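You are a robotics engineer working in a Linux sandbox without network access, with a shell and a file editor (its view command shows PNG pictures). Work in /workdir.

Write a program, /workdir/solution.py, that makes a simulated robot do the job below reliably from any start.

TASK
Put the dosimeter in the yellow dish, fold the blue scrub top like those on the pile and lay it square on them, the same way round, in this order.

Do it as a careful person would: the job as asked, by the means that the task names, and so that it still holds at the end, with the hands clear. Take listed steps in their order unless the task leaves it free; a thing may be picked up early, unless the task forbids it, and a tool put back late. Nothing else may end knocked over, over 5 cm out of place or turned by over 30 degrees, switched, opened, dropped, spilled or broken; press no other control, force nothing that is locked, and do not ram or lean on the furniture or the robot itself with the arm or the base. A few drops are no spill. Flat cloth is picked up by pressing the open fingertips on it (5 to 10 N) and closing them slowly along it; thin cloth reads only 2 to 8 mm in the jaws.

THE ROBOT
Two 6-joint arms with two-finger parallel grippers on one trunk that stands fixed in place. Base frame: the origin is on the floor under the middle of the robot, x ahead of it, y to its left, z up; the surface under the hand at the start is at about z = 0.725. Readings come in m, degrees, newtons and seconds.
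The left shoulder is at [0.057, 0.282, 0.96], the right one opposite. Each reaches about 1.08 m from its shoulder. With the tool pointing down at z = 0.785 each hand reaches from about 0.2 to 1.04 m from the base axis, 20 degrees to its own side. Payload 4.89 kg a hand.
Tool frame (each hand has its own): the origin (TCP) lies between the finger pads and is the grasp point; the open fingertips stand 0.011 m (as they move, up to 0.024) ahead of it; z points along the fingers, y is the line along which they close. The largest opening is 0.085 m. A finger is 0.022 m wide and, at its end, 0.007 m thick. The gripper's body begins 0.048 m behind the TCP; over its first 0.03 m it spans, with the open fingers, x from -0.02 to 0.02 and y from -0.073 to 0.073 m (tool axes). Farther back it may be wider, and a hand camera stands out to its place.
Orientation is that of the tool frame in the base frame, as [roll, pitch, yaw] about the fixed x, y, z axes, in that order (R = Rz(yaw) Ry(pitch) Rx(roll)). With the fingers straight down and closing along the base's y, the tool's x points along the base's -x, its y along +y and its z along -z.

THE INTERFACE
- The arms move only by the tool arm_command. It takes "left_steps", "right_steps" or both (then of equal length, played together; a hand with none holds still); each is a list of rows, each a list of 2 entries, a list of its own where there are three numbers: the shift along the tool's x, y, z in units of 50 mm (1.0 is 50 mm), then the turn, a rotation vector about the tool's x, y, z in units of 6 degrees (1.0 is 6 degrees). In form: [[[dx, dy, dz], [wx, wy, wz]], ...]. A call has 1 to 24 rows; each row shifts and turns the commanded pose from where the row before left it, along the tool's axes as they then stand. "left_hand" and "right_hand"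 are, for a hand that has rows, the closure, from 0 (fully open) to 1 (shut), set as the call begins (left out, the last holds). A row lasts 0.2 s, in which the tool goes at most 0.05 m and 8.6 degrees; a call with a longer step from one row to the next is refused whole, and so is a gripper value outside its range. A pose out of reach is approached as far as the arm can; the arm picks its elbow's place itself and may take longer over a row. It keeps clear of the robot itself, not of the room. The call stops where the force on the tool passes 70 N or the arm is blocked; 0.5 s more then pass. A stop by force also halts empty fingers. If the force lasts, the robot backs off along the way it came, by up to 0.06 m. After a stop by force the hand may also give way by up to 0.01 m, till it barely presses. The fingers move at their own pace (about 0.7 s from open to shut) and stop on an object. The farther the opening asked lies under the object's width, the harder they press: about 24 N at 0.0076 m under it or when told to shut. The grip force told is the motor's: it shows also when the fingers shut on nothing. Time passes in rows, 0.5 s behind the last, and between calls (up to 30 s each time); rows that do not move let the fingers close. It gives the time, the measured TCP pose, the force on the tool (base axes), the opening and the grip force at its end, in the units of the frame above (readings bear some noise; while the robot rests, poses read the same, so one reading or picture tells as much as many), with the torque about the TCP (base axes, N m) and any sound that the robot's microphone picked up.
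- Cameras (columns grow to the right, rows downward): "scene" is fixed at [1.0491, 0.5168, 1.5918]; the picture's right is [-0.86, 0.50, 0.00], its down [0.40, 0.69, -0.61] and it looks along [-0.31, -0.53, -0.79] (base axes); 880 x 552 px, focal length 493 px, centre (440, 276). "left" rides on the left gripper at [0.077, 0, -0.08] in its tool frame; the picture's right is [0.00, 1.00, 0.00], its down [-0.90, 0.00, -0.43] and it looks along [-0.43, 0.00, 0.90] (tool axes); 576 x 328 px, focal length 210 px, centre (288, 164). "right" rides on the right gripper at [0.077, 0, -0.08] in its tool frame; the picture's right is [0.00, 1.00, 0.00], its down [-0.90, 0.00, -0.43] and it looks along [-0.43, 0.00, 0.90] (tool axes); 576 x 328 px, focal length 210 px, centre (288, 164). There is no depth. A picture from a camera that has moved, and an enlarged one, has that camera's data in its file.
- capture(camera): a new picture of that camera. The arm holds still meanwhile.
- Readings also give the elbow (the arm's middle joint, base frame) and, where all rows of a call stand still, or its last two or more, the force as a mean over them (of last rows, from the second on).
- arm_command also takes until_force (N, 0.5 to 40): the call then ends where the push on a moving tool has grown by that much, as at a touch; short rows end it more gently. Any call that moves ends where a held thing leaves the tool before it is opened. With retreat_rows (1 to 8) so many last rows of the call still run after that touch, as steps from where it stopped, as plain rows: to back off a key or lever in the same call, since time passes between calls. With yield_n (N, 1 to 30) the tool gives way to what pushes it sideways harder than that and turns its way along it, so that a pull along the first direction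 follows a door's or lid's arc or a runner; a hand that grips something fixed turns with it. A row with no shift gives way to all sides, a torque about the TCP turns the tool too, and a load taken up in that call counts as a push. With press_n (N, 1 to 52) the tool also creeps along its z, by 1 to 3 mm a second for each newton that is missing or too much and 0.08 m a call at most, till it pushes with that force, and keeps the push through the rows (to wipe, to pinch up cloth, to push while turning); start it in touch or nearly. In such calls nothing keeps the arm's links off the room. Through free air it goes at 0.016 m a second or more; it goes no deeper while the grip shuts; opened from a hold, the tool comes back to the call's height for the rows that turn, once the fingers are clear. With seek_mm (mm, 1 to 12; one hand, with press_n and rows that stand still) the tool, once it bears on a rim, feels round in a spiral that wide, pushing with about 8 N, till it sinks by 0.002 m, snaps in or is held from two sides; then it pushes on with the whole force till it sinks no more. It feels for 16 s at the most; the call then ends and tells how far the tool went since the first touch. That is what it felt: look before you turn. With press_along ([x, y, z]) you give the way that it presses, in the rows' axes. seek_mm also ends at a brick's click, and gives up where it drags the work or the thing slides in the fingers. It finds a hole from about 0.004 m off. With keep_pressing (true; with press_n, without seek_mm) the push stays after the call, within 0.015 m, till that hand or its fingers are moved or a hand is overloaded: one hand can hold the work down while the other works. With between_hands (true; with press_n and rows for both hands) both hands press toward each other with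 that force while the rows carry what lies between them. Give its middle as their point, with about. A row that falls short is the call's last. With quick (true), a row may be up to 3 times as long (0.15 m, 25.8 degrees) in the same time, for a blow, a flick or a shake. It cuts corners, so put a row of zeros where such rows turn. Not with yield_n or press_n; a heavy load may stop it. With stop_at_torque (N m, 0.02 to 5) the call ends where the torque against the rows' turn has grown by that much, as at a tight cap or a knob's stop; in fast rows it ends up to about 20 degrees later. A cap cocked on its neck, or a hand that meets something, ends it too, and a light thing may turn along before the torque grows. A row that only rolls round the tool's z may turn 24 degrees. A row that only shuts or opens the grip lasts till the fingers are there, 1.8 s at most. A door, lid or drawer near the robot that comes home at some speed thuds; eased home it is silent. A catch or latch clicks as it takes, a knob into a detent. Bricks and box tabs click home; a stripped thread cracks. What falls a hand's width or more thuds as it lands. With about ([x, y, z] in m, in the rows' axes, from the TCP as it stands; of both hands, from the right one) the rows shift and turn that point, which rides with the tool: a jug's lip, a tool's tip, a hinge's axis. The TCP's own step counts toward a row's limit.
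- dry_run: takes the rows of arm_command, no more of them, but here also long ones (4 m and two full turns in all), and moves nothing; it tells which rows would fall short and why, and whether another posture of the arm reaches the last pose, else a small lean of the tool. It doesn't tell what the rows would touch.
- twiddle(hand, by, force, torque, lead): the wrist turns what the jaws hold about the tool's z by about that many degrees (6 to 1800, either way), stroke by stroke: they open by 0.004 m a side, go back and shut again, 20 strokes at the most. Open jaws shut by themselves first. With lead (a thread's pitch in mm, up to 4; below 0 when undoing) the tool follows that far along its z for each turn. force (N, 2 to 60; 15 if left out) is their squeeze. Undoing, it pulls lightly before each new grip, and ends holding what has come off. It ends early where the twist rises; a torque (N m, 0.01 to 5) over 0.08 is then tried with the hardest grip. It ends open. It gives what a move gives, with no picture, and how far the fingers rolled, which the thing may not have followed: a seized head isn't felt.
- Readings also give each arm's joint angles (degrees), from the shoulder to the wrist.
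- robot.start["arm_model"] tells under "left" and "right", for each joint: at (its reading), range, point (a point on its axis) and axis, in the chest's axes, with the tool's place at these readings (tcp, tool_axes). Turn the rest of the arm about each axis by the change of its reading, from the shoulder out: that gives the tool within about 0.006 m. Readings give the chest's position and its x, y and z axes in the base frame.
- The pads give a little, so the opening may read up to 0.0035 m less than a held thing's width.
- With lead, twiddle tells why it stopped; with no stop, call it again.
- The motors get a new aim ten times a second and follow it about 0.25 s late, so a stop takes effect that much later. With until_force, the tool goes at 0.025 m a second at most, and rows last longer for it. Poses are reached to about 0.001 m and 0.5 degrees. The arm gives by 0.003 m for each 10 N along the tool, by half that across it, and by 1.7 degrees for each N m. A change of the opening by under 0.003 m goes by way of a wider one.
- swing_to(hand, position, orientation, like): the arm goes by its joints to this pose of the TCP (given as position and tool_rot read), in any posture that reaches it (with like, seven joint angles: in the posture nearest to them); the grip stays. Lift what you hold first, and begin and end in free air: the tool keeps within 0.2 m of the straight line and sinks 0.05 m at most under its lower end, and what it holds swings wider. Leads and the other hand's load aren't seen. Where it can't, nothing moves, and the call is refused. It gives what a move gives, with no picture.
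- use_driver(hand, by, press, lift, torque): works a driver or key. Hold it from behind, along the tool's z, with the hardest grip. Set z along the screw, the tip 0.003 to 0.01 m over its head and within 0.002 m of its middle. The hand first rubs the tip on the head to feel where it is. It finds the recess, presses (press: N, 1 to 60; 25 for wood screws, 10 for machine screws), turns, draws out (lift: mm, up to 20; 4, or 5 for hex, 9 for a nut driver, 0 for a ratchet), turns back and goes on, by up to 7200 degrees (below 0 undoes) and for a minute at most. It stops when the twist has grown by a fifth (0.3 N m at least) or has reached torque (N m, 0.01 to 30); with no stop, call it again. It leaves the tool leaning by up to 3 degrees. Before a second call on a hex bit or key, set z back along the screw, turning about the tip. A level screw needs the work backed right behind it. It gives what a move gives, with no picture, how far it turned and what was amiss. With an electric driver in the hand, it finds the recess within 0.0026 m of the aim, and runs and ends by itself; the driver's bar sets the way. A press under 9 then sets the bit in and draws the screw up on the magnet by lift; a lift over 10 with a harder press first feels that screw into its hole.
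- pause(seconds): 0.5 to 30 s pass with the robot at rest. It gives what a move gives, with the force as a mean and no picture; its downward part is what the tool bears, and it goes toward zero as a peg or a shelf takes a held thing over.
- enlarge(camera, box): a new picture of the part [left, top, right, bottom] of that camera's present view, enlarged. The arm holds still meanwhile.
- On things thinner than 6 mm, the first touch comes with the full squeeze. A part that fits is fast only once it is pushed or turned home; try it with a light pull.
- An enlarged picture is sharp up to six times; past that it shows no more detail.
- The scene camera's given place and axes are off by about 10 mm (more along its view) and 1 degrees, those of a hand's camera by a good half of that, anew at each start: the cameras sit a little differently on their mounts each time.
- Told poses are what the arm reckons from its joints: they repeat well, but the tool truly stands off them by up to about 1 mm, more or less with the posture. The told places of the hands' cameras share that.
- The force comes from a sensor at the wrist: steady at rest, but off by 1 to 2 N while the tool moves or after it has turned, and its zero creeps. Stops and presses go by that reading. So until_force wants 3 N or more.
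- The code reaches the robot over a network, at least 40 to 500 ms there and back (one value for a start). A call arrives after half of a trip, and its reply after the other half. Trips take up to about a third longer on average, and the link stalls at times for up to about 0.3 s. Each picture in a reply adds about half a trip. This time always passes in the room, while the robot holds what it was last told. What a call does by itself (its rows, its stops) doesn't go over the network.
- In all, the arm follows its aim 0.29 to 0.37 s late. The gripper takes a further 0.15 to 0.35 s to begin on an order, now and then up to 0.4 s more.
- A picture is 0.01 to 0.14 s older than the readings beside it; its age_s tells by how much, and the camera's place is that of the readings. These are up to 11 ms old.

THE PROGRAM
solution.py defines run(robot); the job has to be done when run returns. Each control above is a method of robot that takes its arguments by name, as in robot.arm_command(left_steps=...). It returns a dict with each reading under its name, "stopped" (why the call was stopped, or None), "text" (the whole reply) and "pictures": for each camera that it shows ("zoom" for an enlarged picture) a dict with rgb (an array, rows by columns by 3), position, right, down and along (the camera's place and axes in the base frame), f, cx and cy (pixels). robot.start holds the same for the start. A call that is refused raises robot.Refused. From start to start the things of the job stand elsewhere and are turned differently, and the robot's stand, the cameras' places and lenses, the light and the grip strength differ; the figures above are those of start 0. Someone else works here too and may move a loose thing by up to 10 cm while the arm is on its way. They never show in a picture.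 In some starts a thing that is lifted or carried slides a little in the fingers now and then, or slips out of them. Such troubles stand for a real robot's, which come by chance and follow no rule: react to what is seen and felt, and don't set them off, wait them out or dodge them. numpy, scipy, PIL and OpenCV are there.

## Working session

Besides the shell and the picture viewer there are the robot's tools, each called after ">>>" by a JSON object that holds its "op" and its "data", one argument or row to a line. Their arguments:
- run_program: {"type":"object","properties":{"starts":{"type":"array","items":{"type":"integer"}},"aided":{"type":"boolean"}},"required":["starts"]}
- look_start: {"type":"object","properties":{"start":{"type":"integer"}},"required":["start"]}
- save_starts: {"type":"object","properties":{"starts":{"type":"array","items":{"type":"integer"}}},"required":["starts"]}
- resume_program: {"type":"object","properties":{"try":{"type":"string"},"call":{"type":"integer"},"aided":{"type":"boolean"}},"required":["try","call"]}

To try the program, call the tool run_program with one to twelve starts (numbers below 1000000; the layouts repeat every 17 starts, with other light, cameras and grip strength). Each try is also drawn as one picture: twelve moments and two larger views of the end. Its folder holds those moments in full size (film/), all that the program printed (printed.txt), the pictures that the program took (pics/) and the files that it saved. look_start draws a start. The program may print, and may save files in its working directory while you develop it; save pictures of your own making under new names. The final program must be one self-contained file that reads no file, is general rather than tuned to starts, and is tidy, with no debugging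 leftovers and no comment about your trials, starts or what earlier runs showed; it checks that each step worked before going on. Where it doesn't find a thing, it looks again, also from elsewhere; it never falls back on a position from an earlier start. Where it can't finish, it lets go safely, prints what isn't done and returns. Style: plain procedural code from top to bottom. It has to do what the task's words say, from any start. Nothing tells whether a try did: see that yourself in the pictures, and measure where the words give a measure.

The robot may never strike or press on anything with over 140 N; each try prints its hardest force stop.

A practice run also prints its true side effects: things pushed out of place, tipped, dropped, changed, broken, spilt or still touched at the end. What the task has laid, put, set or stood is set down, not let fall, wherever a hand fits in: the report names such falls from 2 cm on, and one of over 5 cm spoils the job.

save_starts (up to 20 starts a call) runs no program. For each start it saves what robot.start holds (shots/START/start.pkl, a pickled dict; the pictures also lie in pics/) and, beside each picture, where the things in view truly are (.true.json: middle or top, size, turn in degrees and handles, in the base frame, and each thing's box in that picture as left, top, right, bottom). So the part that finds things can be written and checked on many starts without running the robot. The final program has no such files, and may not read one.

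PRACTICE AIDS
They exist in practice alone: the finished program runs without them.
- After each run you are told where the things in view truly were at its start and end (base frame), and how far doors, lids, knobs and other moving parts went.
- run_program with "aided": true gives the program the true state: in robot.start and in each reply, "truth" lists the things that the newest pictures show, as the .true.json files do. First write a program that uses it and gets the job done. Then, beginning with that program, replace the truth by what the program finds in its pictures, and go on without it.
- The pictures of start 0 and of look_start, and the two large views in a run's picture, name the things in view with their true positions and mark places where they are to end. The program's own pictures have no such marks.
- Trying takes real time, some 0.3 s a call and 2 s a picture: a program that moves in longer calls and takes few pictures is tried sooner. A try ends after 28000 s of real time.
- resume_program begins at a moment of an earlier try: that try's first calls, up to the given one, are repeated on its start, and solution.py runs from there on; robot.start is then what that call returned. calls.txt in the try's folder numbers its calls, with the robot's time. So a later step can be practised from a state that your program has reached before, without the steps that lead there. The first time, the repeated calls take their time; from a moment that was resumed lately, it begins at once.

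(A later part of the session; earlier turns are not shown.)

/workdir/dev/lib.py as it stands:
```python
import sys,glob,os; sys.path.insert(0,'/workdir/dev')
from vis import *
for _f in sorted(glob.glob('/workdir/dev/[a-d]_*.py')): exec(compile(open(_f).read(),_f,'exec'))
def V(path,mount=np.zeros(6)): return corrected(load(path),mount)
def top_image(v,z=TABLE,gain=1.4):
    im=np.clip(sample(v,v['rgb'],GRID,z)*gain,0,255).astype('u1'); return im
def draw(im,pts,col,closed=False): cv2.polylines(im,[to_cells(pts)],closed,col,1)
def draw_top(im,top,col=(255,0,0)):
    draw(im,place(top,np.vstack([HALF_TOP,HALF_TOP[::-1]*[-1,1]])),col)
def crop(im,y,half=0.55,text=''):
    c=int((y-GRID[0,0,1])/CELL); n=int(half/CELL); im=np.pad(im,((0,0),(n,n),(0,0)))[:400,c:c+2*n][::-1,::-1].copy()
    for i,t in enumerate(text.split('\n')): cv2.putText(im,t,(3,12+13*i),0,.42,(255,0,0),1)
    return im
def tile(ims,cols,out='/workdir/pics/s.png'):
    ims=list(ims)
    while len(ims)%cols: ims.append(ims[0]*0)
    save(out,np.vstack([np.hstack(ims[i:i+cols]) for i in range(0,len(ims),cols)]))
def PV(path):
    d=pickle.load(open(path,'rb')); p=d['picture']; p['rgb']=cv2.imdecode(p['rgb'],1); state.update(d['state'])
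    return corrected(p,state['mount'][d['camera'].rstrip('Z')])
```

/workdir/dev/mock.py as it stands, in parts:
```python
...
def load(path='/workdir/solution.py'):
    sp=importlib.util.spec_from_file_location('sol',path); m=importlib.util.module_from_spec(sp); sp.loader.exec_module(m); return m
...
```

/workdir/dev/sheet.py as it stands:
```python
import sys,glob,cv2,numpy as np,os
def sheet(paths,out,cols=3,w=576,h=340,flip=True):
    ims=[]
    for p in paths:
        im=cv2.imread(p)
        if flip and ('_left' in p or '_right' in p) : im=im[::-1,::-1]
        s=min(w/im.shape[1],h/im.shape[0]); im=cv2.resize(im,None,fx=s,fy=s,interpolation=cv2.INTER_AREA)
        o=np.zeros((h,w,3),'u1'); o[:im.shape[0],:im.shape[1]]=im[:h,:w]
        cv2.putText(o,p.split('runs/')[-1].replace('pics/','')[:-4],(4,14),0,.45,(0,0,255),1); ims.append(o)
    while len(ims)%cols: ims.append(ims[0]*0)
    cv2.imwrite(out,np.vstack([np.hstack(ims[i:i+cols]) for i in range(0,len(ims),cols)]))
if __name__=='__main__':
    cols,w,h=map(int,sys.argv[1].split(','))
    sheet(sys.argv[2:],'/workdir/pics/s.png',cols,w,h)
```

```bash
cd /workdir; for s in 0 1 3; do echo "=== $s"; sed -n '/find_bench_edge/,$p' runs/010_start$s/log.txt | grep -v '^ *File\|^    \|Traceback' | grep 'call\|flat_side\|faces_up\|truth local\|peek' | cut -c1-200 | head -48; done
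```

```text
=== 0
[  88.0   137] call70 1r 2.4s r [0.42, -0.42, 1.085, 0, 0, 0] F[-0.1, -0.5, 0.1] g0.0851 l [0.63, 0.349, 1.265, 9, 0, 0] F[-0.6, 0.2, -1.0] g0.0851 {'quick': True} 
[  91.1   142] call72 6r 3.1s l [0.783, 0.445, 0.876, 0, 0, 86] F[1.0, 2.1, -2.7] g0.0319 {'quick': True} 
[  93.2   158] call73 6r 2.1s l [0.816, 0.446, 0.753, 1, 0, 86] F[3.0, 1.9, 9.4] g0.0332  
[  99.5   283] call74 3r 6.3s l [0.815, 0.447, 0.755, 1, 0, 86] F[2.9, 1.5, 6.9] g0.0064 {'press_n': 7} 
[ 104.2   363] call75 18r 4.7s l [0.682, -0.056, 1.54, 47, -36, -20] F[-1.4, -0.9, -4.7] g0.0024 {'quick': True} 
[ 104.2   363] peek hang
[ 110.5   452] call77 24r 6.3s l [0.918, 0.555, 0.841, 0, 0, -20] F[-0.8, -0.9, 0.7] g0.0024  
[ 112.2   479] call78 4r 1.7s l [0.962, 0.685, 0.767, 11, 3, -20] F[-1.2, -0.8, -0.6] g0.0024  
[ 114.7   516] call79 7r 2.5s r [0.631, 0.07, 1.265, 10, 2, 0] F[-0.1, -0.2, -0.1] g0.0851 {'quick': True} 
[ 117.6   558] call81 5r 2.9s r [0.7, 0.009, 0.878, 0, 0, 8] F[0.8, -0.4, 0.4] g0.0317 {'quick': True} 
[ 119.7   595] call82 6r 2.1s r [0.729, 0.029, 0.754, 0, 1, 8] F[-1.4, 1.8, 14.5] g0.0341  
[ 123.0   671] call83 3r 3.3s r [0.729, 0.027, 0.757, 0, 0, 8] F[0.1, 1.1, 7.8] g0.0040 {'press_n': 7} 
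[ 128.2   749] call84 16r 5.2s l [0.509, 0.732, 1.326, 0, 0, 0] F[-0.4, -1.2, -0.7] g0.0024 r [0.509, 0.032, 1.324, 0, 0, 28] F[1.4, 1.5, -1.4] g0.0035 {'quick': True} 
[ 131.4   787] call85 22r 3.2s r [0.509, -0.02, 1.323, 0, 0, 28] F[-0.3, 2.1, -0.2] g0.0040 {'until_force': 3} STOP stopped in row 13 (right hand): the force on the tool changed by as much as was aske
[ 131.4   787] peek hang
[ 138.2   884] call87 24r 6.8s l [1.024, 0.719, 0.878, 31, 9, -28] F[-1.6, -2.0, -2.3] g0.0024 r [1.009, -0.025, 0.925, 36, 15, 27] F[-1.8, 2.9, -1.0] g0.0040  
[ 140.8   929] call88 7r 2.6s l [1.028, 0.72, 0.765, 29, 9, -4] F[-1.1, -0.3, -2.1] g0.0024 r [0.987, -0.004, 0.767, 28, 12, 25] F[-1.2, 0.3, 0.9] g0.0035  
[ 144.0   973] call89 1r 3.2s r [0.986, -0.004, 0.767, 28, 12, 25] F[-0.9, 0.0, 0.0] g0.0460  
[ 145.7   992] call90 3r 1.7s r [0.959, -0.016, 0.898, 28, 12, 25] F[-1.2, 0.0, -0.1] g0.0460  
[ 147.9  1023] call91 6r 2.2s r [0.63, 0.07, 1.265, 10, 2, 0] F[-0.9, -0.4, 0.1] g0.0851 {'quick': True} 
[ 147.9  1028] flat_side False {'collar': 0.0, 'shoulder': 0.0, 'sleeve': 0.0, 'flank': 0.0, 'corner': 0.0}
[ 147.9  1028] truth local [[0.615, 0.368], [0.214, 0.375], [-0.013, 0.025], [0.15, 0.291]] [0.011 0.055]
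[ 153.7  1091] call93 21r 5.8s l [0.733, 0.061, 1.436, 35, -19, -24] F[-1.6, -1.0, -3.6] g0.0024 {'quick': True} 
[ 153.7  1091] peek hang
[ 160.1  1163] call95 24r 6.4s l [0.964, 0.686, 0.769, 12, 3, -24] F[-1.2, -0.7, -0.3] g0.0024  
[ 161.2  1175] call96 1r 1.1s r [0.63, 0.07, 1.266, 10, 2, 0] F[-0.8, -0.2, -0.1] g0.0851 {'quick': True} 
[ 164.4  1205] call98 1r 3.2s l [0.964, 0.686, 0.769, 12, 3, -24] F[-1.1, -0.6, -0.6] g0.0460  
[ 165.9  1214] call99 3r 1.5s l [0.935, 0.677, 0.899, 12, 4, -24] F[-1.1, -0.7, -0.7] g0.0460  
[ 168.4  1217] call100 7r 2.5s r [0.42, -0.42, 1.085, 0, 0, 0] F[-0.1, -0.2, 0.2] g0.0851 {'quick': True} 
[ 171.8  1221] call101 8r 3.4s l [0.716, 0.056, 0.877, 0, 0, -46] F[-1.7, -1.4, 1.0] g0.0319 {'quick': True} 
[ 173.9  1232] call102 6r 2.1s l [0.742, 0.041, 0.754, 1, 0, -46] F[-2.0, 0.4, 14.0] g0.0332  
[ 176.4  1261] call103 3r 2.5s l [0.742, 0.04, 0.756, 0, 0, -46] F[-1.7, -2.1, 7.3] g0.0059 {'press_n': 7} 
[ 182.0  1333] call104 22r 5.6s l [0.672, -0.067, 1.536, 72, 3, 140] F[1.0, 0.3, -5.8] g0.0044 {'quick': True} 
[ 182.0  1333] peek hang
[ 189.2  1400] call106 24r 7.2s l [0.893, 0.488, 0.879, 0, 0, 140] F[1.9, 2.8, -4.2] g0.0040  
[ 191.4  1426] call107 6r 2.2s l [0.96, 0.684, 0.768, 12, 3, 140] F[1.4, 1.6, -4.0] g0.0040  
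[ 193.8  1453] call108 7r 2.4s r [0.629, 0.07, 1.265, 10, 2, 0] F[-1.5, -0.3, 0.2] g0.0851 {'quick': True} 
[ 196.8  1486] call110 6r 3.0s r [0.811, -0.01, 0.878, 0, 0, -14] F[-0.8, -0.8, 0.5] g0.0317 {'quick': True} 
[ 198.9  1509] call111 6r 2.1s r [0.839, 0.004, 0.751, 0, 0, -14] F[-1.7, 0.1, 9.7] g0.0323  
[ 205.2  1584] call112 3r 6.3s r [0.839, 0.005, 0.751, 0, 0, -14] F[-0.6, 0.8, 6.5] g0.0055 {'press_n': 7} 
[ 210.0  1645] call113 16r 4.8s l [0.51, 0.719, 1.327, 0, 0, 150] F[1.9, 2.0, -4.9] g0.0040 r [0.508, 0.033, 1.323, 0, 0, -4] F[-0.4, 0.0, -0.1] g0.0053 {'quick': True} 
[ 213.8  1682] call114 22r 3.8s r [0.508, -0.031, 1.322, 0, 0, -4] F[-0.3, 2.5, -0.4] g0.0055 {'until_force': 3} STOP stopped in row 15 (right hand): the force on the tool changed by as much as was as
[ 213.8  1682] peek hang
[ 220.4  1752] call116 24r 6.6s l [1.034, 0.718, 0.819, 32, 9, 148] F[1.5, 1.2, -4.9] g0.0040 r [1.004, -0.015, 0.844, 33, 14, -6] F[-1.4, 1.1, -0.3] g0.0053  
[ 223.4  1806] call117 2r 3.0s l [1.03, 0.719, 0.763, 29, 9, 147] F[1.8, 1.1, -3.8] g0.0040 r [0.985, -0.005, 0.765, 28, 12, -7] F[-1.3, 0.6, -0.1] g0.0035  
[ 225.2  1835] call118 1r 1.8s r [0.985, -0.005, 0.765, 28, 12, -7] F[-1.9, 0.3, -0.3] g0.0455  
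[ 226.7  1849] call119 3r 1.5s r [0.958, -0.017, 0.895, 28, 12, -7] F[-1.8, 0.1, -0.8] g0.0455  
[ 229.1  1874] call120 6r 2.4s r [0.631, 0.071, 1.266, 10, 2, 0] F[-0.7, 0.0, 0.2] g0.0851 {'quick': True} 
=== 1
[  97.1   162] call69 1r 2.9s r [0.421, -0.419, 1.084, 0, 0, 0] F[-0.3, -1.0, -0.3] g0.0851 l [0.63, 0.36, 1.266, 9, 0, 0] F[0.0, 0.0, -0.7] g0.0851 {'quick': True} 
[ 100.1   167] call71 5r 3.0s l [0.733, 0.252, 0.877, 0, 0, -70] F[0.5, -0.7, -0.5] g0.0325 {'quick': True} 
[ 103.5   213] call72 6r 3.4s l [0.766, 0.246, 0.752, 0, 0, -70] F[-0.7, 0.2, 9.4] g0.0316  
[ 110.0   364] call73 3r 6.5s l [0.766, 0.246, 0.754, 1, 0, -70] F[0.8, -1.4, 7.3] g0.0048 {'press_n': 7} 
[ 115.7   472] call74 21r 5.7s l [0.675, -0.053, 1.538, 71, 4, 140] F[0.1, 0.6, -0.2] g0.0039 {'quick': True} 
[ 115.7   472] peek hang
[ 122.3   570] call76 24r 6.6s l [0.894, 0.5, 0.879, 0, 0, 140] F[-0.8, 2.3, 0.8] g0.0036  
[ 125.5   620] call77 6r 3.2s l [0.962, 0.696, 0.768, 11, 3, 140] F[-1.1, 2.8, 0.3] g0.0036  
[ 128.4   661] call78 7r 2.9s r [0.628, 0.082, 1.265, 10, 4, 0] F[0.0, -0.1, 0.3] g0.0851 {'quick': True} 
[ 131.9   714] call80 6r 3.5s r [0.804, 0.078, 0.879, 6, 2, 20] F[1.3, 0.7, -0.2] g0.0316 {'quick': True} 
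[ 134.2   745] call81 6r 2.3s r [0.83, 0.097, 0.751, 6, 2, 20] F[0.5, -1.1, 6.2] g0.0316  
[ 137.0   782] call82 3r 2.8s r [0.829, 0.098, 0.752, 6, 2, 20] F[0.3, 0.9, 8.4] g0.0020 {'press_n': 7} 
[ 141.7   846] call83 16r 4.7s l [0.509, 0.652, 1.326, 0, 0, 153] F[-0.9, 2.0, -0.3] g0.0036 r [0.507, 0.039, 1.323, 4, 4, 32] F[0.7, 0.7, -0.8] g0.0020 {'quick': True} 
[ 145.3   881] call84 22r 3.6s r [0.508, -0.016, 1.322, 4, 4, 32] F[-0.3, 2.3, 0.2] g0.0020 {'until_force': 3} STOP stopped in row 13 (right hand): the force on the tool changed by as much as was aske
[ 145.3   881] peek hang
[ 152.4   970] call86 24r 7.1s l [1.048, 0.646, 0.788, 29, 7, 148] F[0.0, 0.6, 0.6] g0.0036 r [0.988, -0.0, 0.803, 30, 13, 27] F[1.2, 2.4, 0.4] g0.0020  
[ 153.7   991] call87 1r 1.3s l [1.049, 0.646, 0.764, 29, 7, 147] F[-1.0, 0.6, 2.5] g0.0036 r [0.978, 0.006, 0.765, 27, 13, 26] F[1.4, 2.1, 1.8] g0.0020  
[ 155.6  1020] call88 1r 1.9s r [0.978, 0.006, 0.764, 27, 13, 26] F[0.7, 1.2, 1.4] g0.0456  
[ 157.3  1046] call89 3r 1.7s r [0.95, -0.006, 0.895, 27, 13, 26] F[0.5, 1.4, 1.2] g0.0456  
[ 159.6  1077] call90 6r 2.3s r [0.631, 0.082, 1.265, 11, 3, 0] F[-1.1, 0.3, 0.6] g0.0851 {'quick': True} 
[ 159.6  1084] flat_side True {'collar': 0.86, 'shoulder': 0.9, 'sleeve': 0.5, 'flank': 0.86, 'corner': 0.1}
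[ 159.6  1084] truth local [[-0.092, 0.417], [-0.171, 0.671], [-0.341, 0.163], [0.224, 0.08]] [0.001 0.015]
[ 159.6  1084] >> faces_up {'origin': array([0.769, 0.084]), 'heading': -126.921, 'fit': '..', 'score': 0.985, 'outline': '..', 'hand': 'right'}
[ 159.6  1098] << faces_up True
[ 159.6  1098] truth local [[-0.092, 0.417], [-0.171, 0.671], [-0.341, 0.163], [0.224, 0.08]] [0.001 0.015]
[ 163.6  1128] call93 5r 4.0s r [0.655, 0.224, 0.878, -1, 0, 53] F[0.7, 0.4, 0.9] g0.0325 {'quick': True} 
[ 165.9  1162] call94 6r 2.3s r [0.68, 0.248, 0.751, 0, 0, 53] F[-0.6, -0.5, 8.3] g0.0328  
[ 172.4  1248] call95 3r 6.5s r [0.68, 0.248, 0.752, 1, 0, 53] F[1.5, 1.1, 6.8] g0.0036 {'press_n': 7} 
[ 177.9  1303] call96 16r 5.5s l [0.511, 0.654, 1.327, 0, 0, 190] F[-0.6, 2.6, -0.3] g0.0036 r [0.51, 0.097, 1.324, 7, 9, 96] F[2.7, 2.0, -0.7] g0.0031 {'quick': True} 
[ 181.9  1335] call97 22r 4.0s r [0.51, 0.032, 1.325, 7, 9, 96] F[-0.6, 2.4, -0.3] g0.0031 {'until_force': 3} STOP stopped in row 15 (right hand): the force on the tool changed by as much as was asked
[ 181.9  1335] peek hang
[ 188.9  1405] call99 23r 7.0s l [0.984, 0.658, 0.765, 12, 3, 188] F[-0.9, 1.1, 3.1] g0.0039 r [0.961, 0.047, 0.762, 27, 14, 95] F[-0.4, 2.1, 0.4] g0.0031  
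[ 191.4  1437] call100 1r 2.5s l [0.984, 0.659, 0.764, 12, 3, 188] F[-0.2, 2.3, 0.8] g0.0465 r [0.961, 0.047, 0.762, 27, 14, 95] F[0.0, 1.5, -0.1] g0.0456  
[ 193.1  1452] call101 3r 1.7s l [0.955, 0.651, 0.894, 12, 3, 188] F[-1.0, 2.6, 0.7] g0.0465 r [0.934, 0.033, 0.891, 27, 14, 95] F[-0.1, 1.2, -0.7] g0.0456  
[ 196.8  1458] call102 13r 3.7s r [0.419, -0.418, 1.086, 0, 0, 0] F[-4.9, -1.5, -0.3] g0.0851 l [0.629, 0.361, 1.265, 9, 0, 0] F[0.1, 0.0, 0.1] g0.0851 {'quick': True} 
[ 196.8  1460] flat_side True {'collar': 0.76, 'shoulder': 0.97, 'sleeve': 0.6, 'flank': 0.21, 'corner': 0.16}
[ 196.8  1460] truth local [[-0.177, 0.672], [-0.038, 0.612], [-0.008, 0.081], [-0.339, 0.165]] [0.008 0.017]
[ 196.8  1460] >> faces_up {'origin': array([0.948, 0.006]), 'heading': -88.181, 'fit': '..', 'score': 0.79, 'outline': '..', 'hand': 'left'}
[ 196.8  1462] << faces_up False
[ 196.8  1462] truth local [[-0.177, 0.672], [-0.038, 0.612], [-0.008, 0.081], [-0.339, 0.165]] [0.008 0.017]
[ 201.1  1465] call105 7r 4.3s l [0.745, 0.64, 0.877, 0, 0, -88] F[0.9, -1.1, -0.9] g0.0319 {'quick': True} 
[ 203.4  1478] call106 6r 2.3s l [0.775, 0.651, 0.751, 0, 0, -88] F[-1.1, -2.0, 8.2] g0.0325  
[ 209.9  1564] call107 3r 6.5s l [0.775, 0.651, 0.751, 0, 0, -88] F[-1.8, -1.6, 8.0] g0.0039 {'press_n': 7} 
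[ 209.9  1564] >> faces_up {'origin': array([0.948, 0.006]), 'heading': -88.181, 'fit': '..', 'score': 0.79, 'outline': '..', 'hand': 'left'}
[ 209.9  1570] << faces_up False
[ 209.9  1570] truth local [[-0.177, 0.672], [-0.038, 0.612], [-0.008, 0.081], [-0.339, 0.165]] [0.008 0.017]
[ 214.7  1632] call109 14r 4.8s l [0.791, 0.082, 0.759, 0, 0, -88] F[0.4, 0.1, 1.0] g0.0025  
[ 217.2  1666] call110 1r 2.5s l [0.79, 0.081, 0.758, 0, 0, -88] F[0.3, -1.0, -0.6] g0.0456  
=== 3
[  75.4   121] call66 1r 1.3s r [0.42, -0.42, 1.085, 0, 0, 0] F[-1.8, 2.1, 2.9] g0.0852 l [0.579, 0.277, 1.265, 9, 0, 0] F[-0.4, -0.3, -0.2] g0.0852 {'quick': True} 
[  78.0   125] call68 6r 2.6s l [0.651, 0.225, 0.877, 0, 0, 84] F[5.7, 6.1, -1.4] g0.0384 {'quick': True} 
[  81.0   165] call69 6r 3.0s l [0.683, 0.214, 0.751, 1, 0, 85] F[5.5, 6.8, 7.5] g0.0376  
[  83.8   229] call70 3r 2.8s l [0.683, 0.214, 0.753, 1, 0, 84] F[7.7, 6.2, 6.6] g0.0043 {'press_n': 7} 
[  88.5   321] call71 18r 4.7s l [0.63, -0.128, 1.54, 43, -41, -20] F[1.4, -1.0, 0.8] g0.0040 {'quick': True} 
[  88.5   321] peek hang
[  94.4   413] call73 24r 5.9s l [0.873, 0.48, 0.842, 0, 0, -20] F[-1.0, -1.9, 0.1] g0.0040  
[  96.0   436] call74 4r 1.6s l [0.921, 0.611, 0.766, 0, 0, -20] F[-1.2, -2.5, 1.0] g0.0040  
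[  98.1   466] call75 6r 2.1s r [0.578, -0.002, 1.263, 9, -1, 0] F[-1.7, 2.0, 3.0] g0.0852 {'quick': True} 
[ 100.7   504] call77 5r 2.6s r [0.657, 0.001, 0.878, 0, 0, -48] F[-0.6, 0.8, 1.9] g0.0379 {'quick': True} 
[ 102.7   535] call78 6r 2.0s r [0.683, 0.019, 0.751, 0, 0, -48] F[-1.2, 1.6, 11.2] g0.0384  
[ 108.9   631] call79 3r 6.2s r [0.682, 0.018, 0.752, 0, 0, -48] F[-0.4, 2.0, 7.6] g0.0000 {'press_n': 7} 
```

```bash
cd /workdir && python3 dev/tops.py 4 runs/010_start{0,1,3,8,12,5}
```

```text
(no output)
```

View /workdir/pics/s.png

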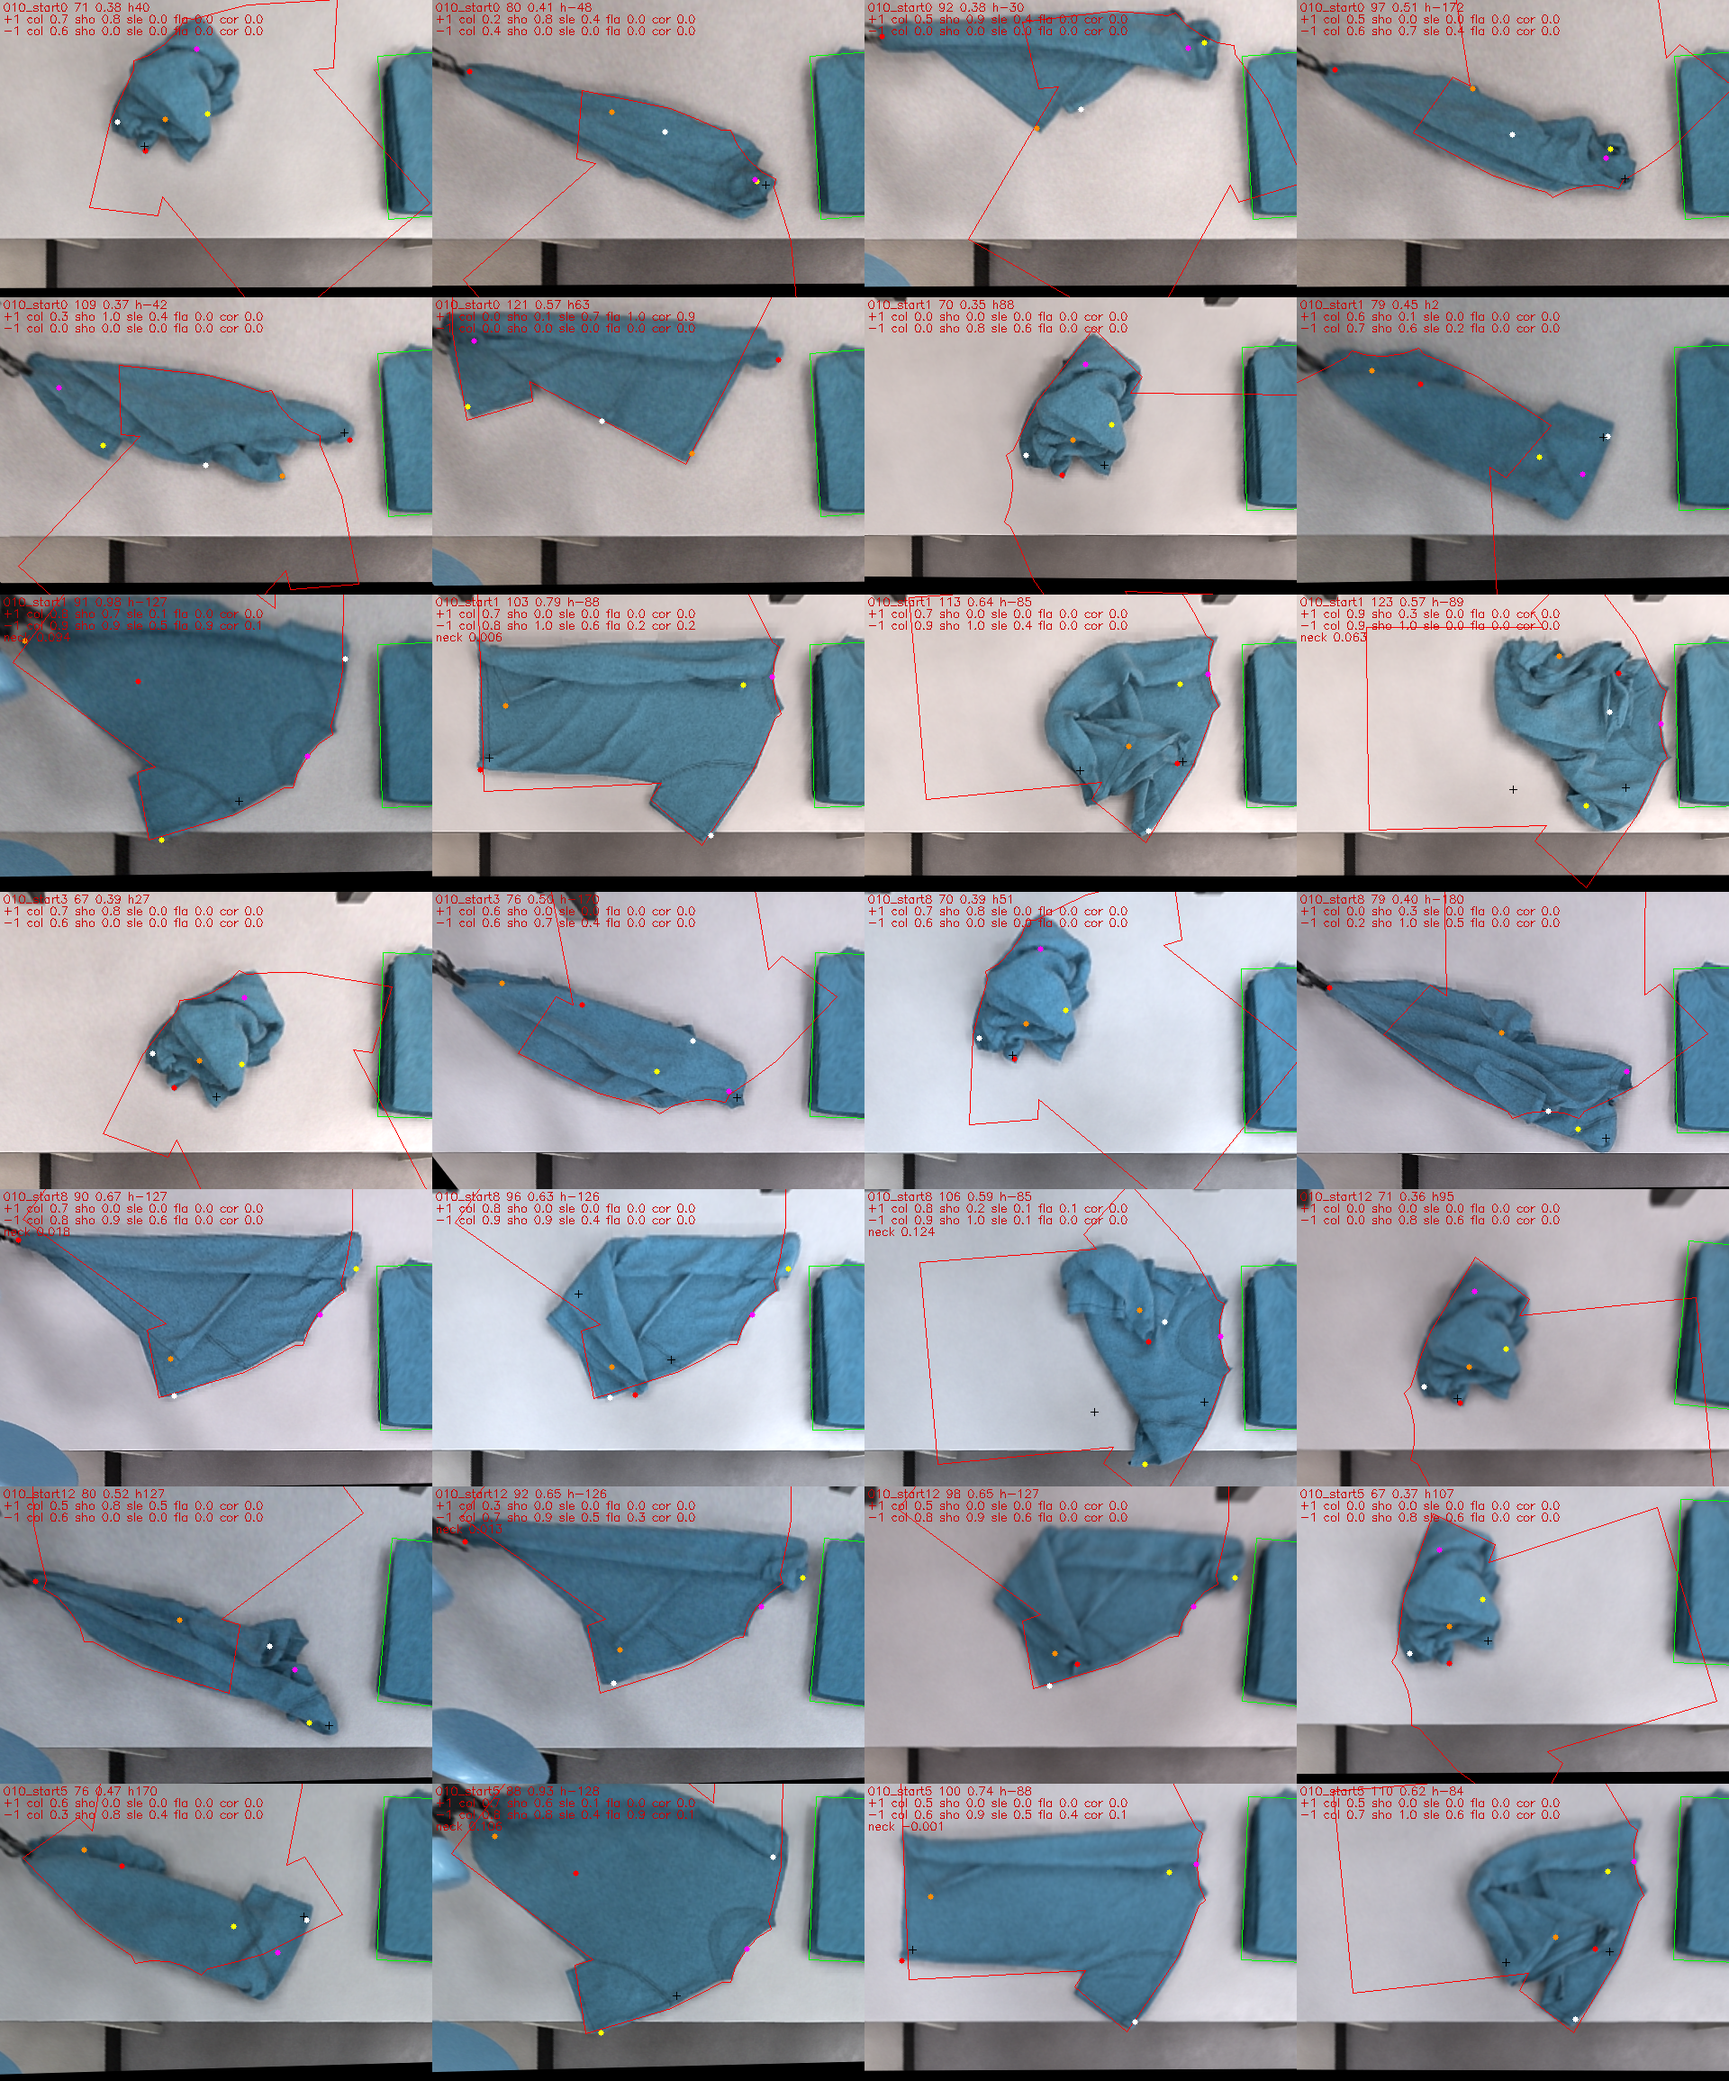

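```bash
cd /workdir && cat > /tmp/a.py <<'EOF'
exec(open('/workdir/dev/lib.py').read())
ims=[]
for f in ['010_start1/v103_left','010_start5/v100_left','010_start1/v091_right','010_start8/v090_right']:
    v=PV('/workdir/runs/'+f+'.pkl'); im=v['rgb'][::-1,::-1].astype(float)
    im=np.clip((im/255)**0.8*1.5*255,0,255).astype('u1')[0:300,110:470]
    ims.append(cv2.resize(im,None,fx=2.5,fy=2.5,interpolation=cv2.INTER_CUBIC))
tile(ims,2)
EOF
python3 /tmp/a.py; cp pics/s.png pics/a.png; ls runs/010_start1/pics | grep scene; python3 dev/sheet.py 4,480,300 runs/010_start{1,5,8,12}/pics/*[1-9]*_scene.png
```

```text
000_scene.json
000_scene.png
092_scene.json
092_scene.png
105_scene.json
105_scene.png
122_scene.json
122_scene.png
146_scene.json
146_scene.png
```

View /workdir/pics/a.png

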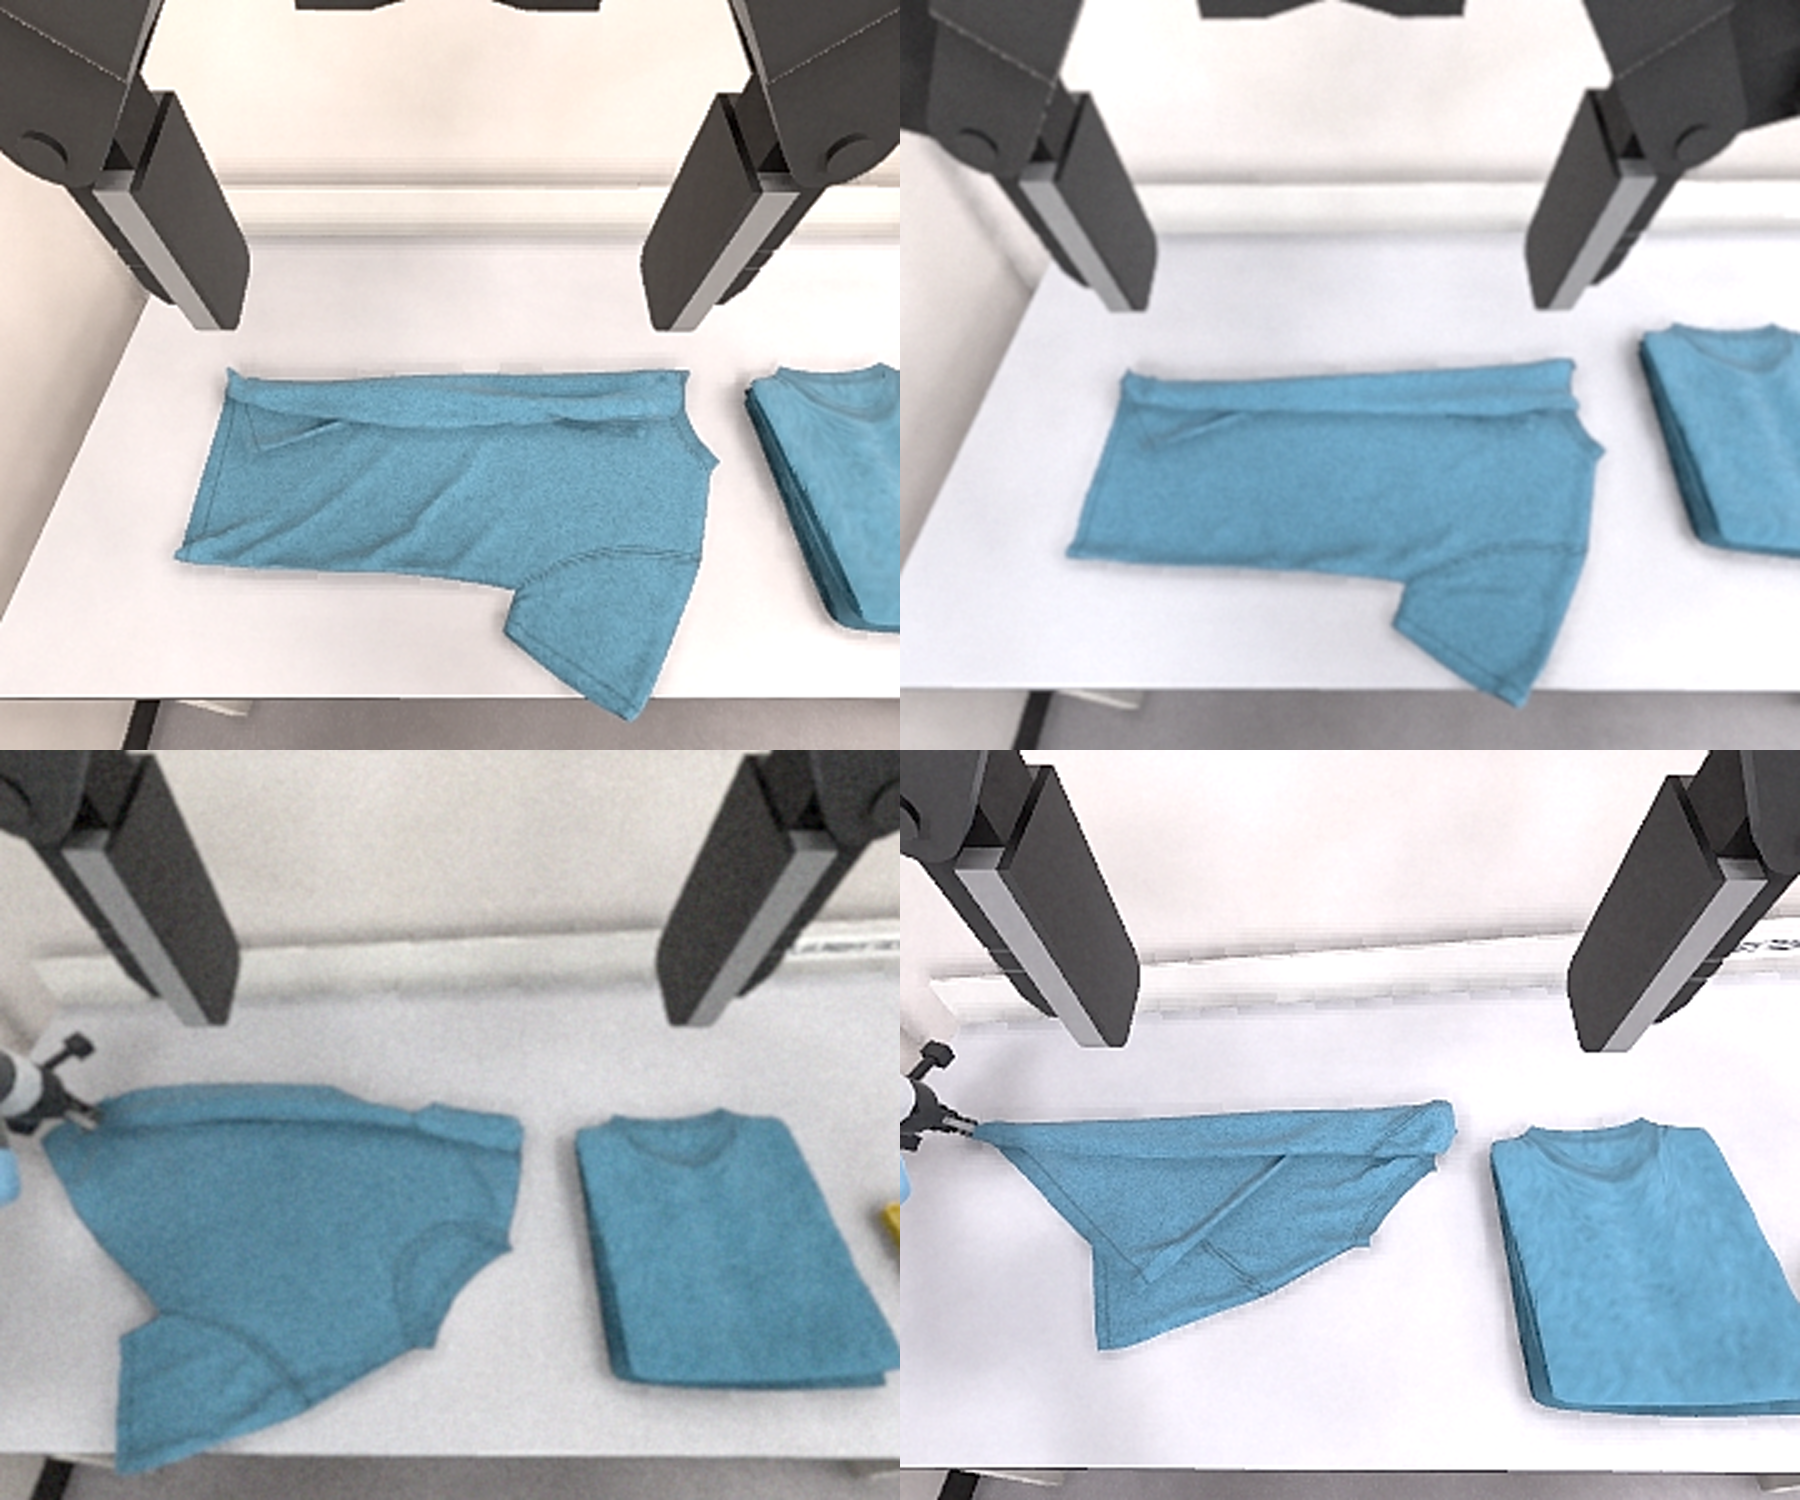

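View /workdir/pics/s.png

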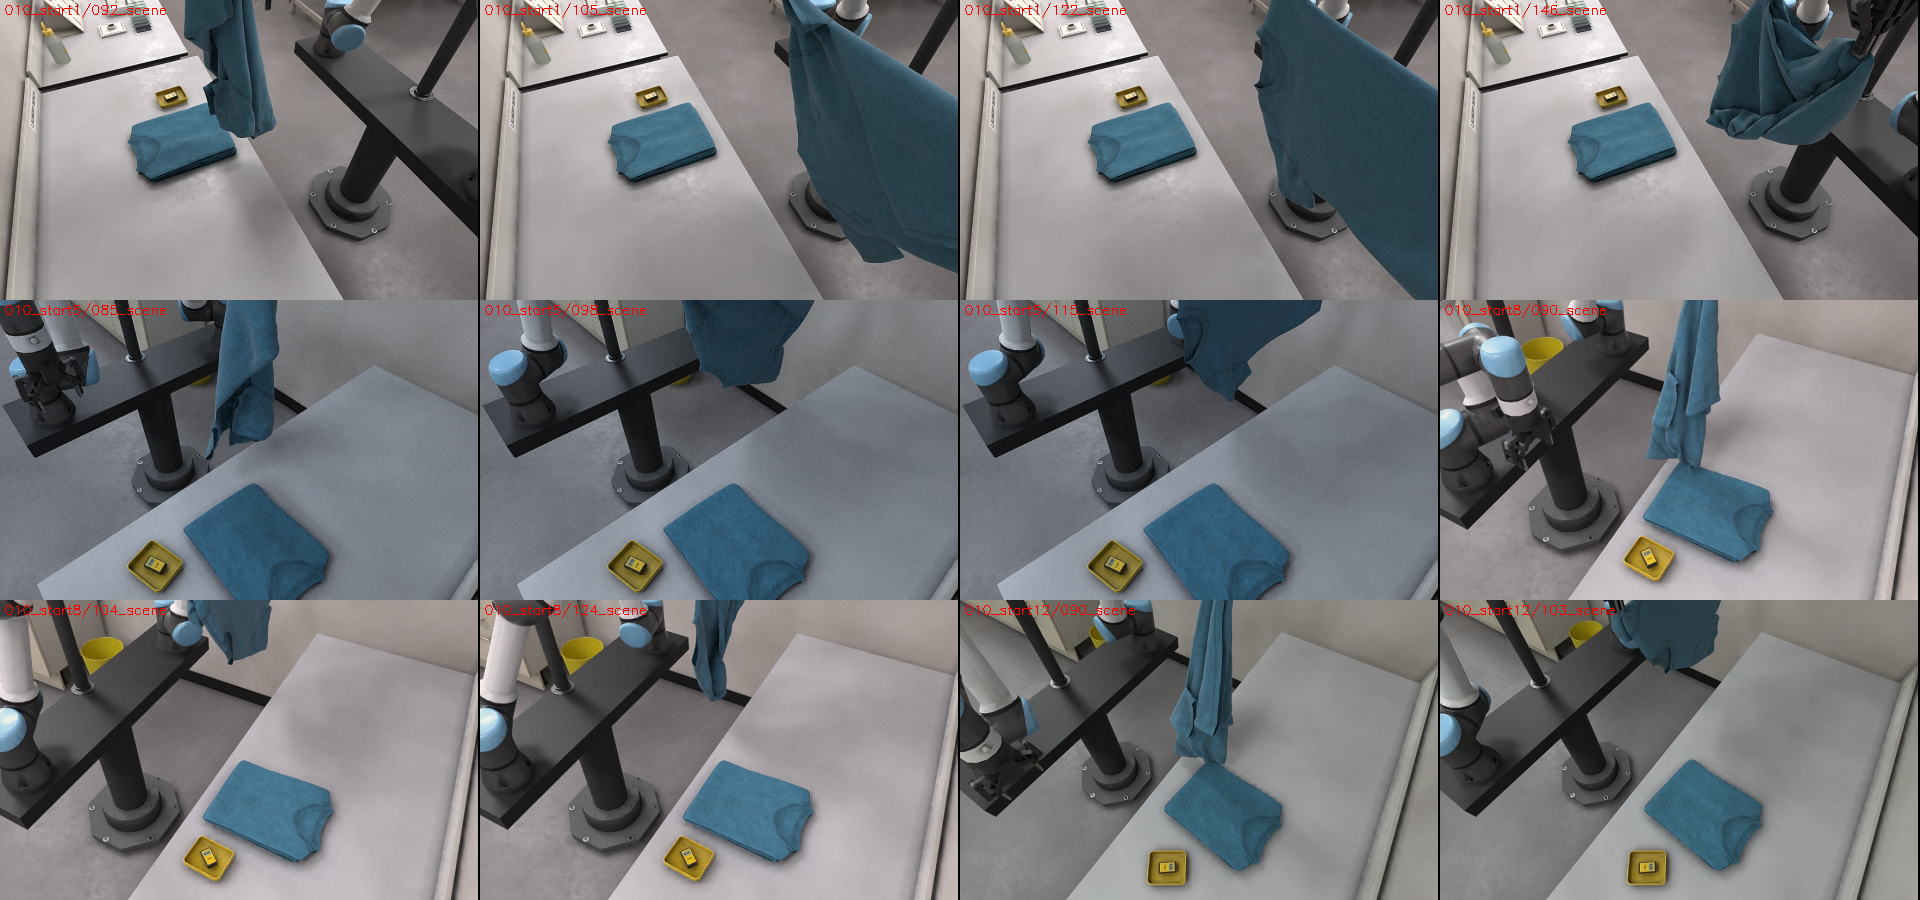

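```bash
cd /workdir && python3 - <<'EOF'
import pickle
s=pickle.load(open('shots/0/start.pkl','rb'))
for h in ('left',):
    m=s['arm_model'][h]
    print({k:v for k,v in m.items()} if isinstance(m,dict) else m)
for i in range(17):
    s=pickle.load(open(f'shots/{i}/start.pkl','rb')); print(i,s['pictures']['scene']['f'],end='; ')
EOF
grep -h "call.*press_n" runs/010_start*/log.txt | cut -c1-140; for s in 5 8 12; do grep "tauten" -A1 runs/010_start$s/log.txt | grep call | cut -c1-130; done
```

```text
{'at': [1.08, 18.04, 0.0, 86.27, 104.34, 90.0, 1.04], 'range': [[-170.0, 170.0], [-95.0, 112.0], [0.0, 0.0], [2.0, 164.0], [-66.0, 273.0], [-170.0, 170.0], [-175.0, 175.0]], 'point': [[0.06, 0.42, 0.0], [0.0574, 0.282, 0.0], [0.0574, 0.282, 0.0], [0.1915, 0.4105, 0.4041], [0.5712, 0.4033, 0.3072], [0.5688, 0.2764, 0.3072], [0.6689, 0.2745, 0.2073]], 'axis': [[0.0, 0.0, -1.0], [0.0189, 0.9998, 0.0], [0.0, 0.0, 0.0], [0.0189, 0.9998, 0.0], [-0.0189, -0.9998, 0.0], [0.9998, -0.0189, 0.0005], [-0.0005, 0.0001, 1.0]], 'slides': [False, False, False, False, False, False, False], 'tcp': [0.669, 0.2745, 0.0652], 'tool_axes': [[-1.0, 0.0007, -0.0005], [0.0007, 1.0, -0.0001], [0.0005, -0.0001, -1.0]]}
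0 492.7; 1 532.3; 2 637.9; 3 579.6; 4 649.5; 5 588.0; 6 512.5; 7 568.4; 8 754.1; 9 749.8; 10 562.7; 11 472.5; 12 510.0; 13 546.7; 14 647.0; 15 658.0; 16 543.9; [  99.5   283] call74 3r 6.3s l [0.815, 0.447, 0.755, 1, 0, 86] F[2.9, 1.5, 6.9] g0.0064 {'press_n': 7} 
[ 123.0   671] call83 3r 3.3s r [0.729, 0.027, 0.757, 0, 0, 8] F[0.1, 1.1, 7.8] g0.0040 {'press_n': 7} 
[ 176.4  1261] call103 3r 2.5s l [0.742, 0.04, 0.756, 0, 0, -46] F[-1.7, -2.1, 7.3] g0.0059 {'press_n': 7} 
[ 205.2  1584] call112 3r 6.3s r [0.839, 0.005, 0.751, 0, 0, -14] F[-0.6, 0.8, 6.5] g0.0055 {'press_n': 7} 
[ 110.0   364] call73 3r 6.5s l [0.766, 0.246, 0.754, 1, 0, -70] F[0.8, -1.4, 7.3] g0.0048 {'press_n': 7} 
[ 137.0   782] call82 3r 2.8s r [0.829, 0.098, 0.752, 6, 2, 20] F[0.3, 0.9, 8.4] g0.0020 {'press_n': 7} 
[ 172.4  1248] call95 3r 6.5s r [0.68, 0.248, 0.752, 1, 0, 53] F[1.5, 1.1, 6.8] g0.0036 {'press_n': 7} 
[ 209.9  1564] call107 3r 6.5s l [0.775, 0.651, 0.751, 0, 0, -88] F[-1.8, -1.6, 8.0] g0.0039 {'press_n': 7} 
[ 232.9  1792] call116 3r 3.5s l [0.749, 0.3, 0.755, 0, 0, -85] F[-0.2, -1.7, 7.2] g0.0039 r [0.768, 0.072, 0.753, 0, 0, -86] F[-5.7, -3.4, 
[ 265.6  2205] call127 3r 6.5s l [0.706, 0.298, 0.749, 0, 0, -89] F[-1.0, -0.5, 6.3] g0.0000 r [0.711, 0.047, 0.752, 0, 0, -89] F[-6.2, -3.3
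[  81.2   241] call74 3r 6.2s l [0.674, 0.542, 0.755, 1, 1, -73] F[2.9, 2.3, 6.8] g0.0064 {'press_n': 7} 
[ 103.1   596] call83 3r 2.1s r [0.608, 0.168, 0.754, 0, 0, -38] F[-0.1, -0.8, 7.1] g0.0052 {'press_n': 7} 
[  83.8   229] call70 3r 2.8s l [0.683, 0.214, 0.753, 1, 0, 84] F[7.7, 6.2, 6.6] g0.0043 {'press_n': 7} 
[ 108.9   631] call79 3r 6.2s r [0.682, 0.018, 0.752, 0, 0, -48] F[-0.4, 2.0, 7.6] g0.0000 {'press_n': 7} 
[  76.1   262] call70 3r 6.1s l [0.795, 0.367, 0.754, 0, 0, -54] F[3.5, -0.2, 6.2] g0.0041 {'press_n': 7} 
[  99.5   623] call79 3r 2.4s r [0.844, 0.115, 0.752, 12, 5, 23] F[0.0, 2.2, 6.5] g0.0020 {'press_n': 7} 
[ 128.5  1044] call92 3r 2.9s r [0.668, 0.248, 0.751, 0, 0, 52] F[-0.4, 1.1, 6.8] g0.0020 {'press_n': 7} 
[ 164.5  1340] call104 3r 6.1s l [0.77, 0.684, 0.751, 0, 0, -88] F[2.5, -0.3, 6.8] g0.0043 {'press_n': 7} 
[ 187.1  1555] call113 3r 6.1s l [0.742, 0.326, 0.755, 0, 0, -84] F[3.8, -0.6, 7.4] g0.0069 r [0.766, 0.097, 0.754, 1, 1, -84] F[6.7, -0.1, 
[  84.8   278] call73 3r 6.1s l [0.777, 0.51, 0.754, 1, 0, -83] F[2.3, 1.8, 6.4] g0.0043 {'press_n': 7} 
[ 109.5   661] call82 3r 2.5s r [0.592, 0.153, 0.754, 0, 0, -45] F[0.6, -0.8, 7.0] g0.0041 {'press_n': 7} 
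[ 153.9  1234] call99 3r 6.1s l [0.906, 0.514, 0.758, 0, 0, 54] F[-2.3, -1.1, 7.4] g0.0043 r [0.759, 0.309, 0.753, 18, 25, 54] F[3.6, -1.7, 
[ 183.3  1511] call110 3r 2.6s l [0.643, 0.327, 0.749, 0, 0, -85] F[-0.2, 1.3, 7.8] g0.0000 r [0.666, 0.084, 0.751, 0, 0, -85] F[-0.4, -1.5,
[ 108.1   746] call81 22r 3.6s r [0.511, -0.023, 1.325, 4, 4, 34] F[-0.6, 2.4, -1.0] g0.0020 {'until_force': 3} STOP stopped in ro
[ 137.4  1134] call94 22r 3.9s r [0.509, 0.037, 1.324, 7, 9, 97] F[0.3, 2.6, -0.6] g0.0020 {'until_force': 3} STOP stopped in row 
[ 117.7   842] call84 22r 3.9s r [0.46, 0.02, 1.324, 3, 4, -17] F[0.1, 2.2, -1.1] g0.0035 {'until_force': 3} STOP stopped in row 1
[ 112.1   745] call85 22r 3.9s r [0.462, 0.019, 1.326, 3, 5, -13] F[0.2, 2.6, -1.2] g0.0048 {'until_force': 3} STOP stopped in row
```

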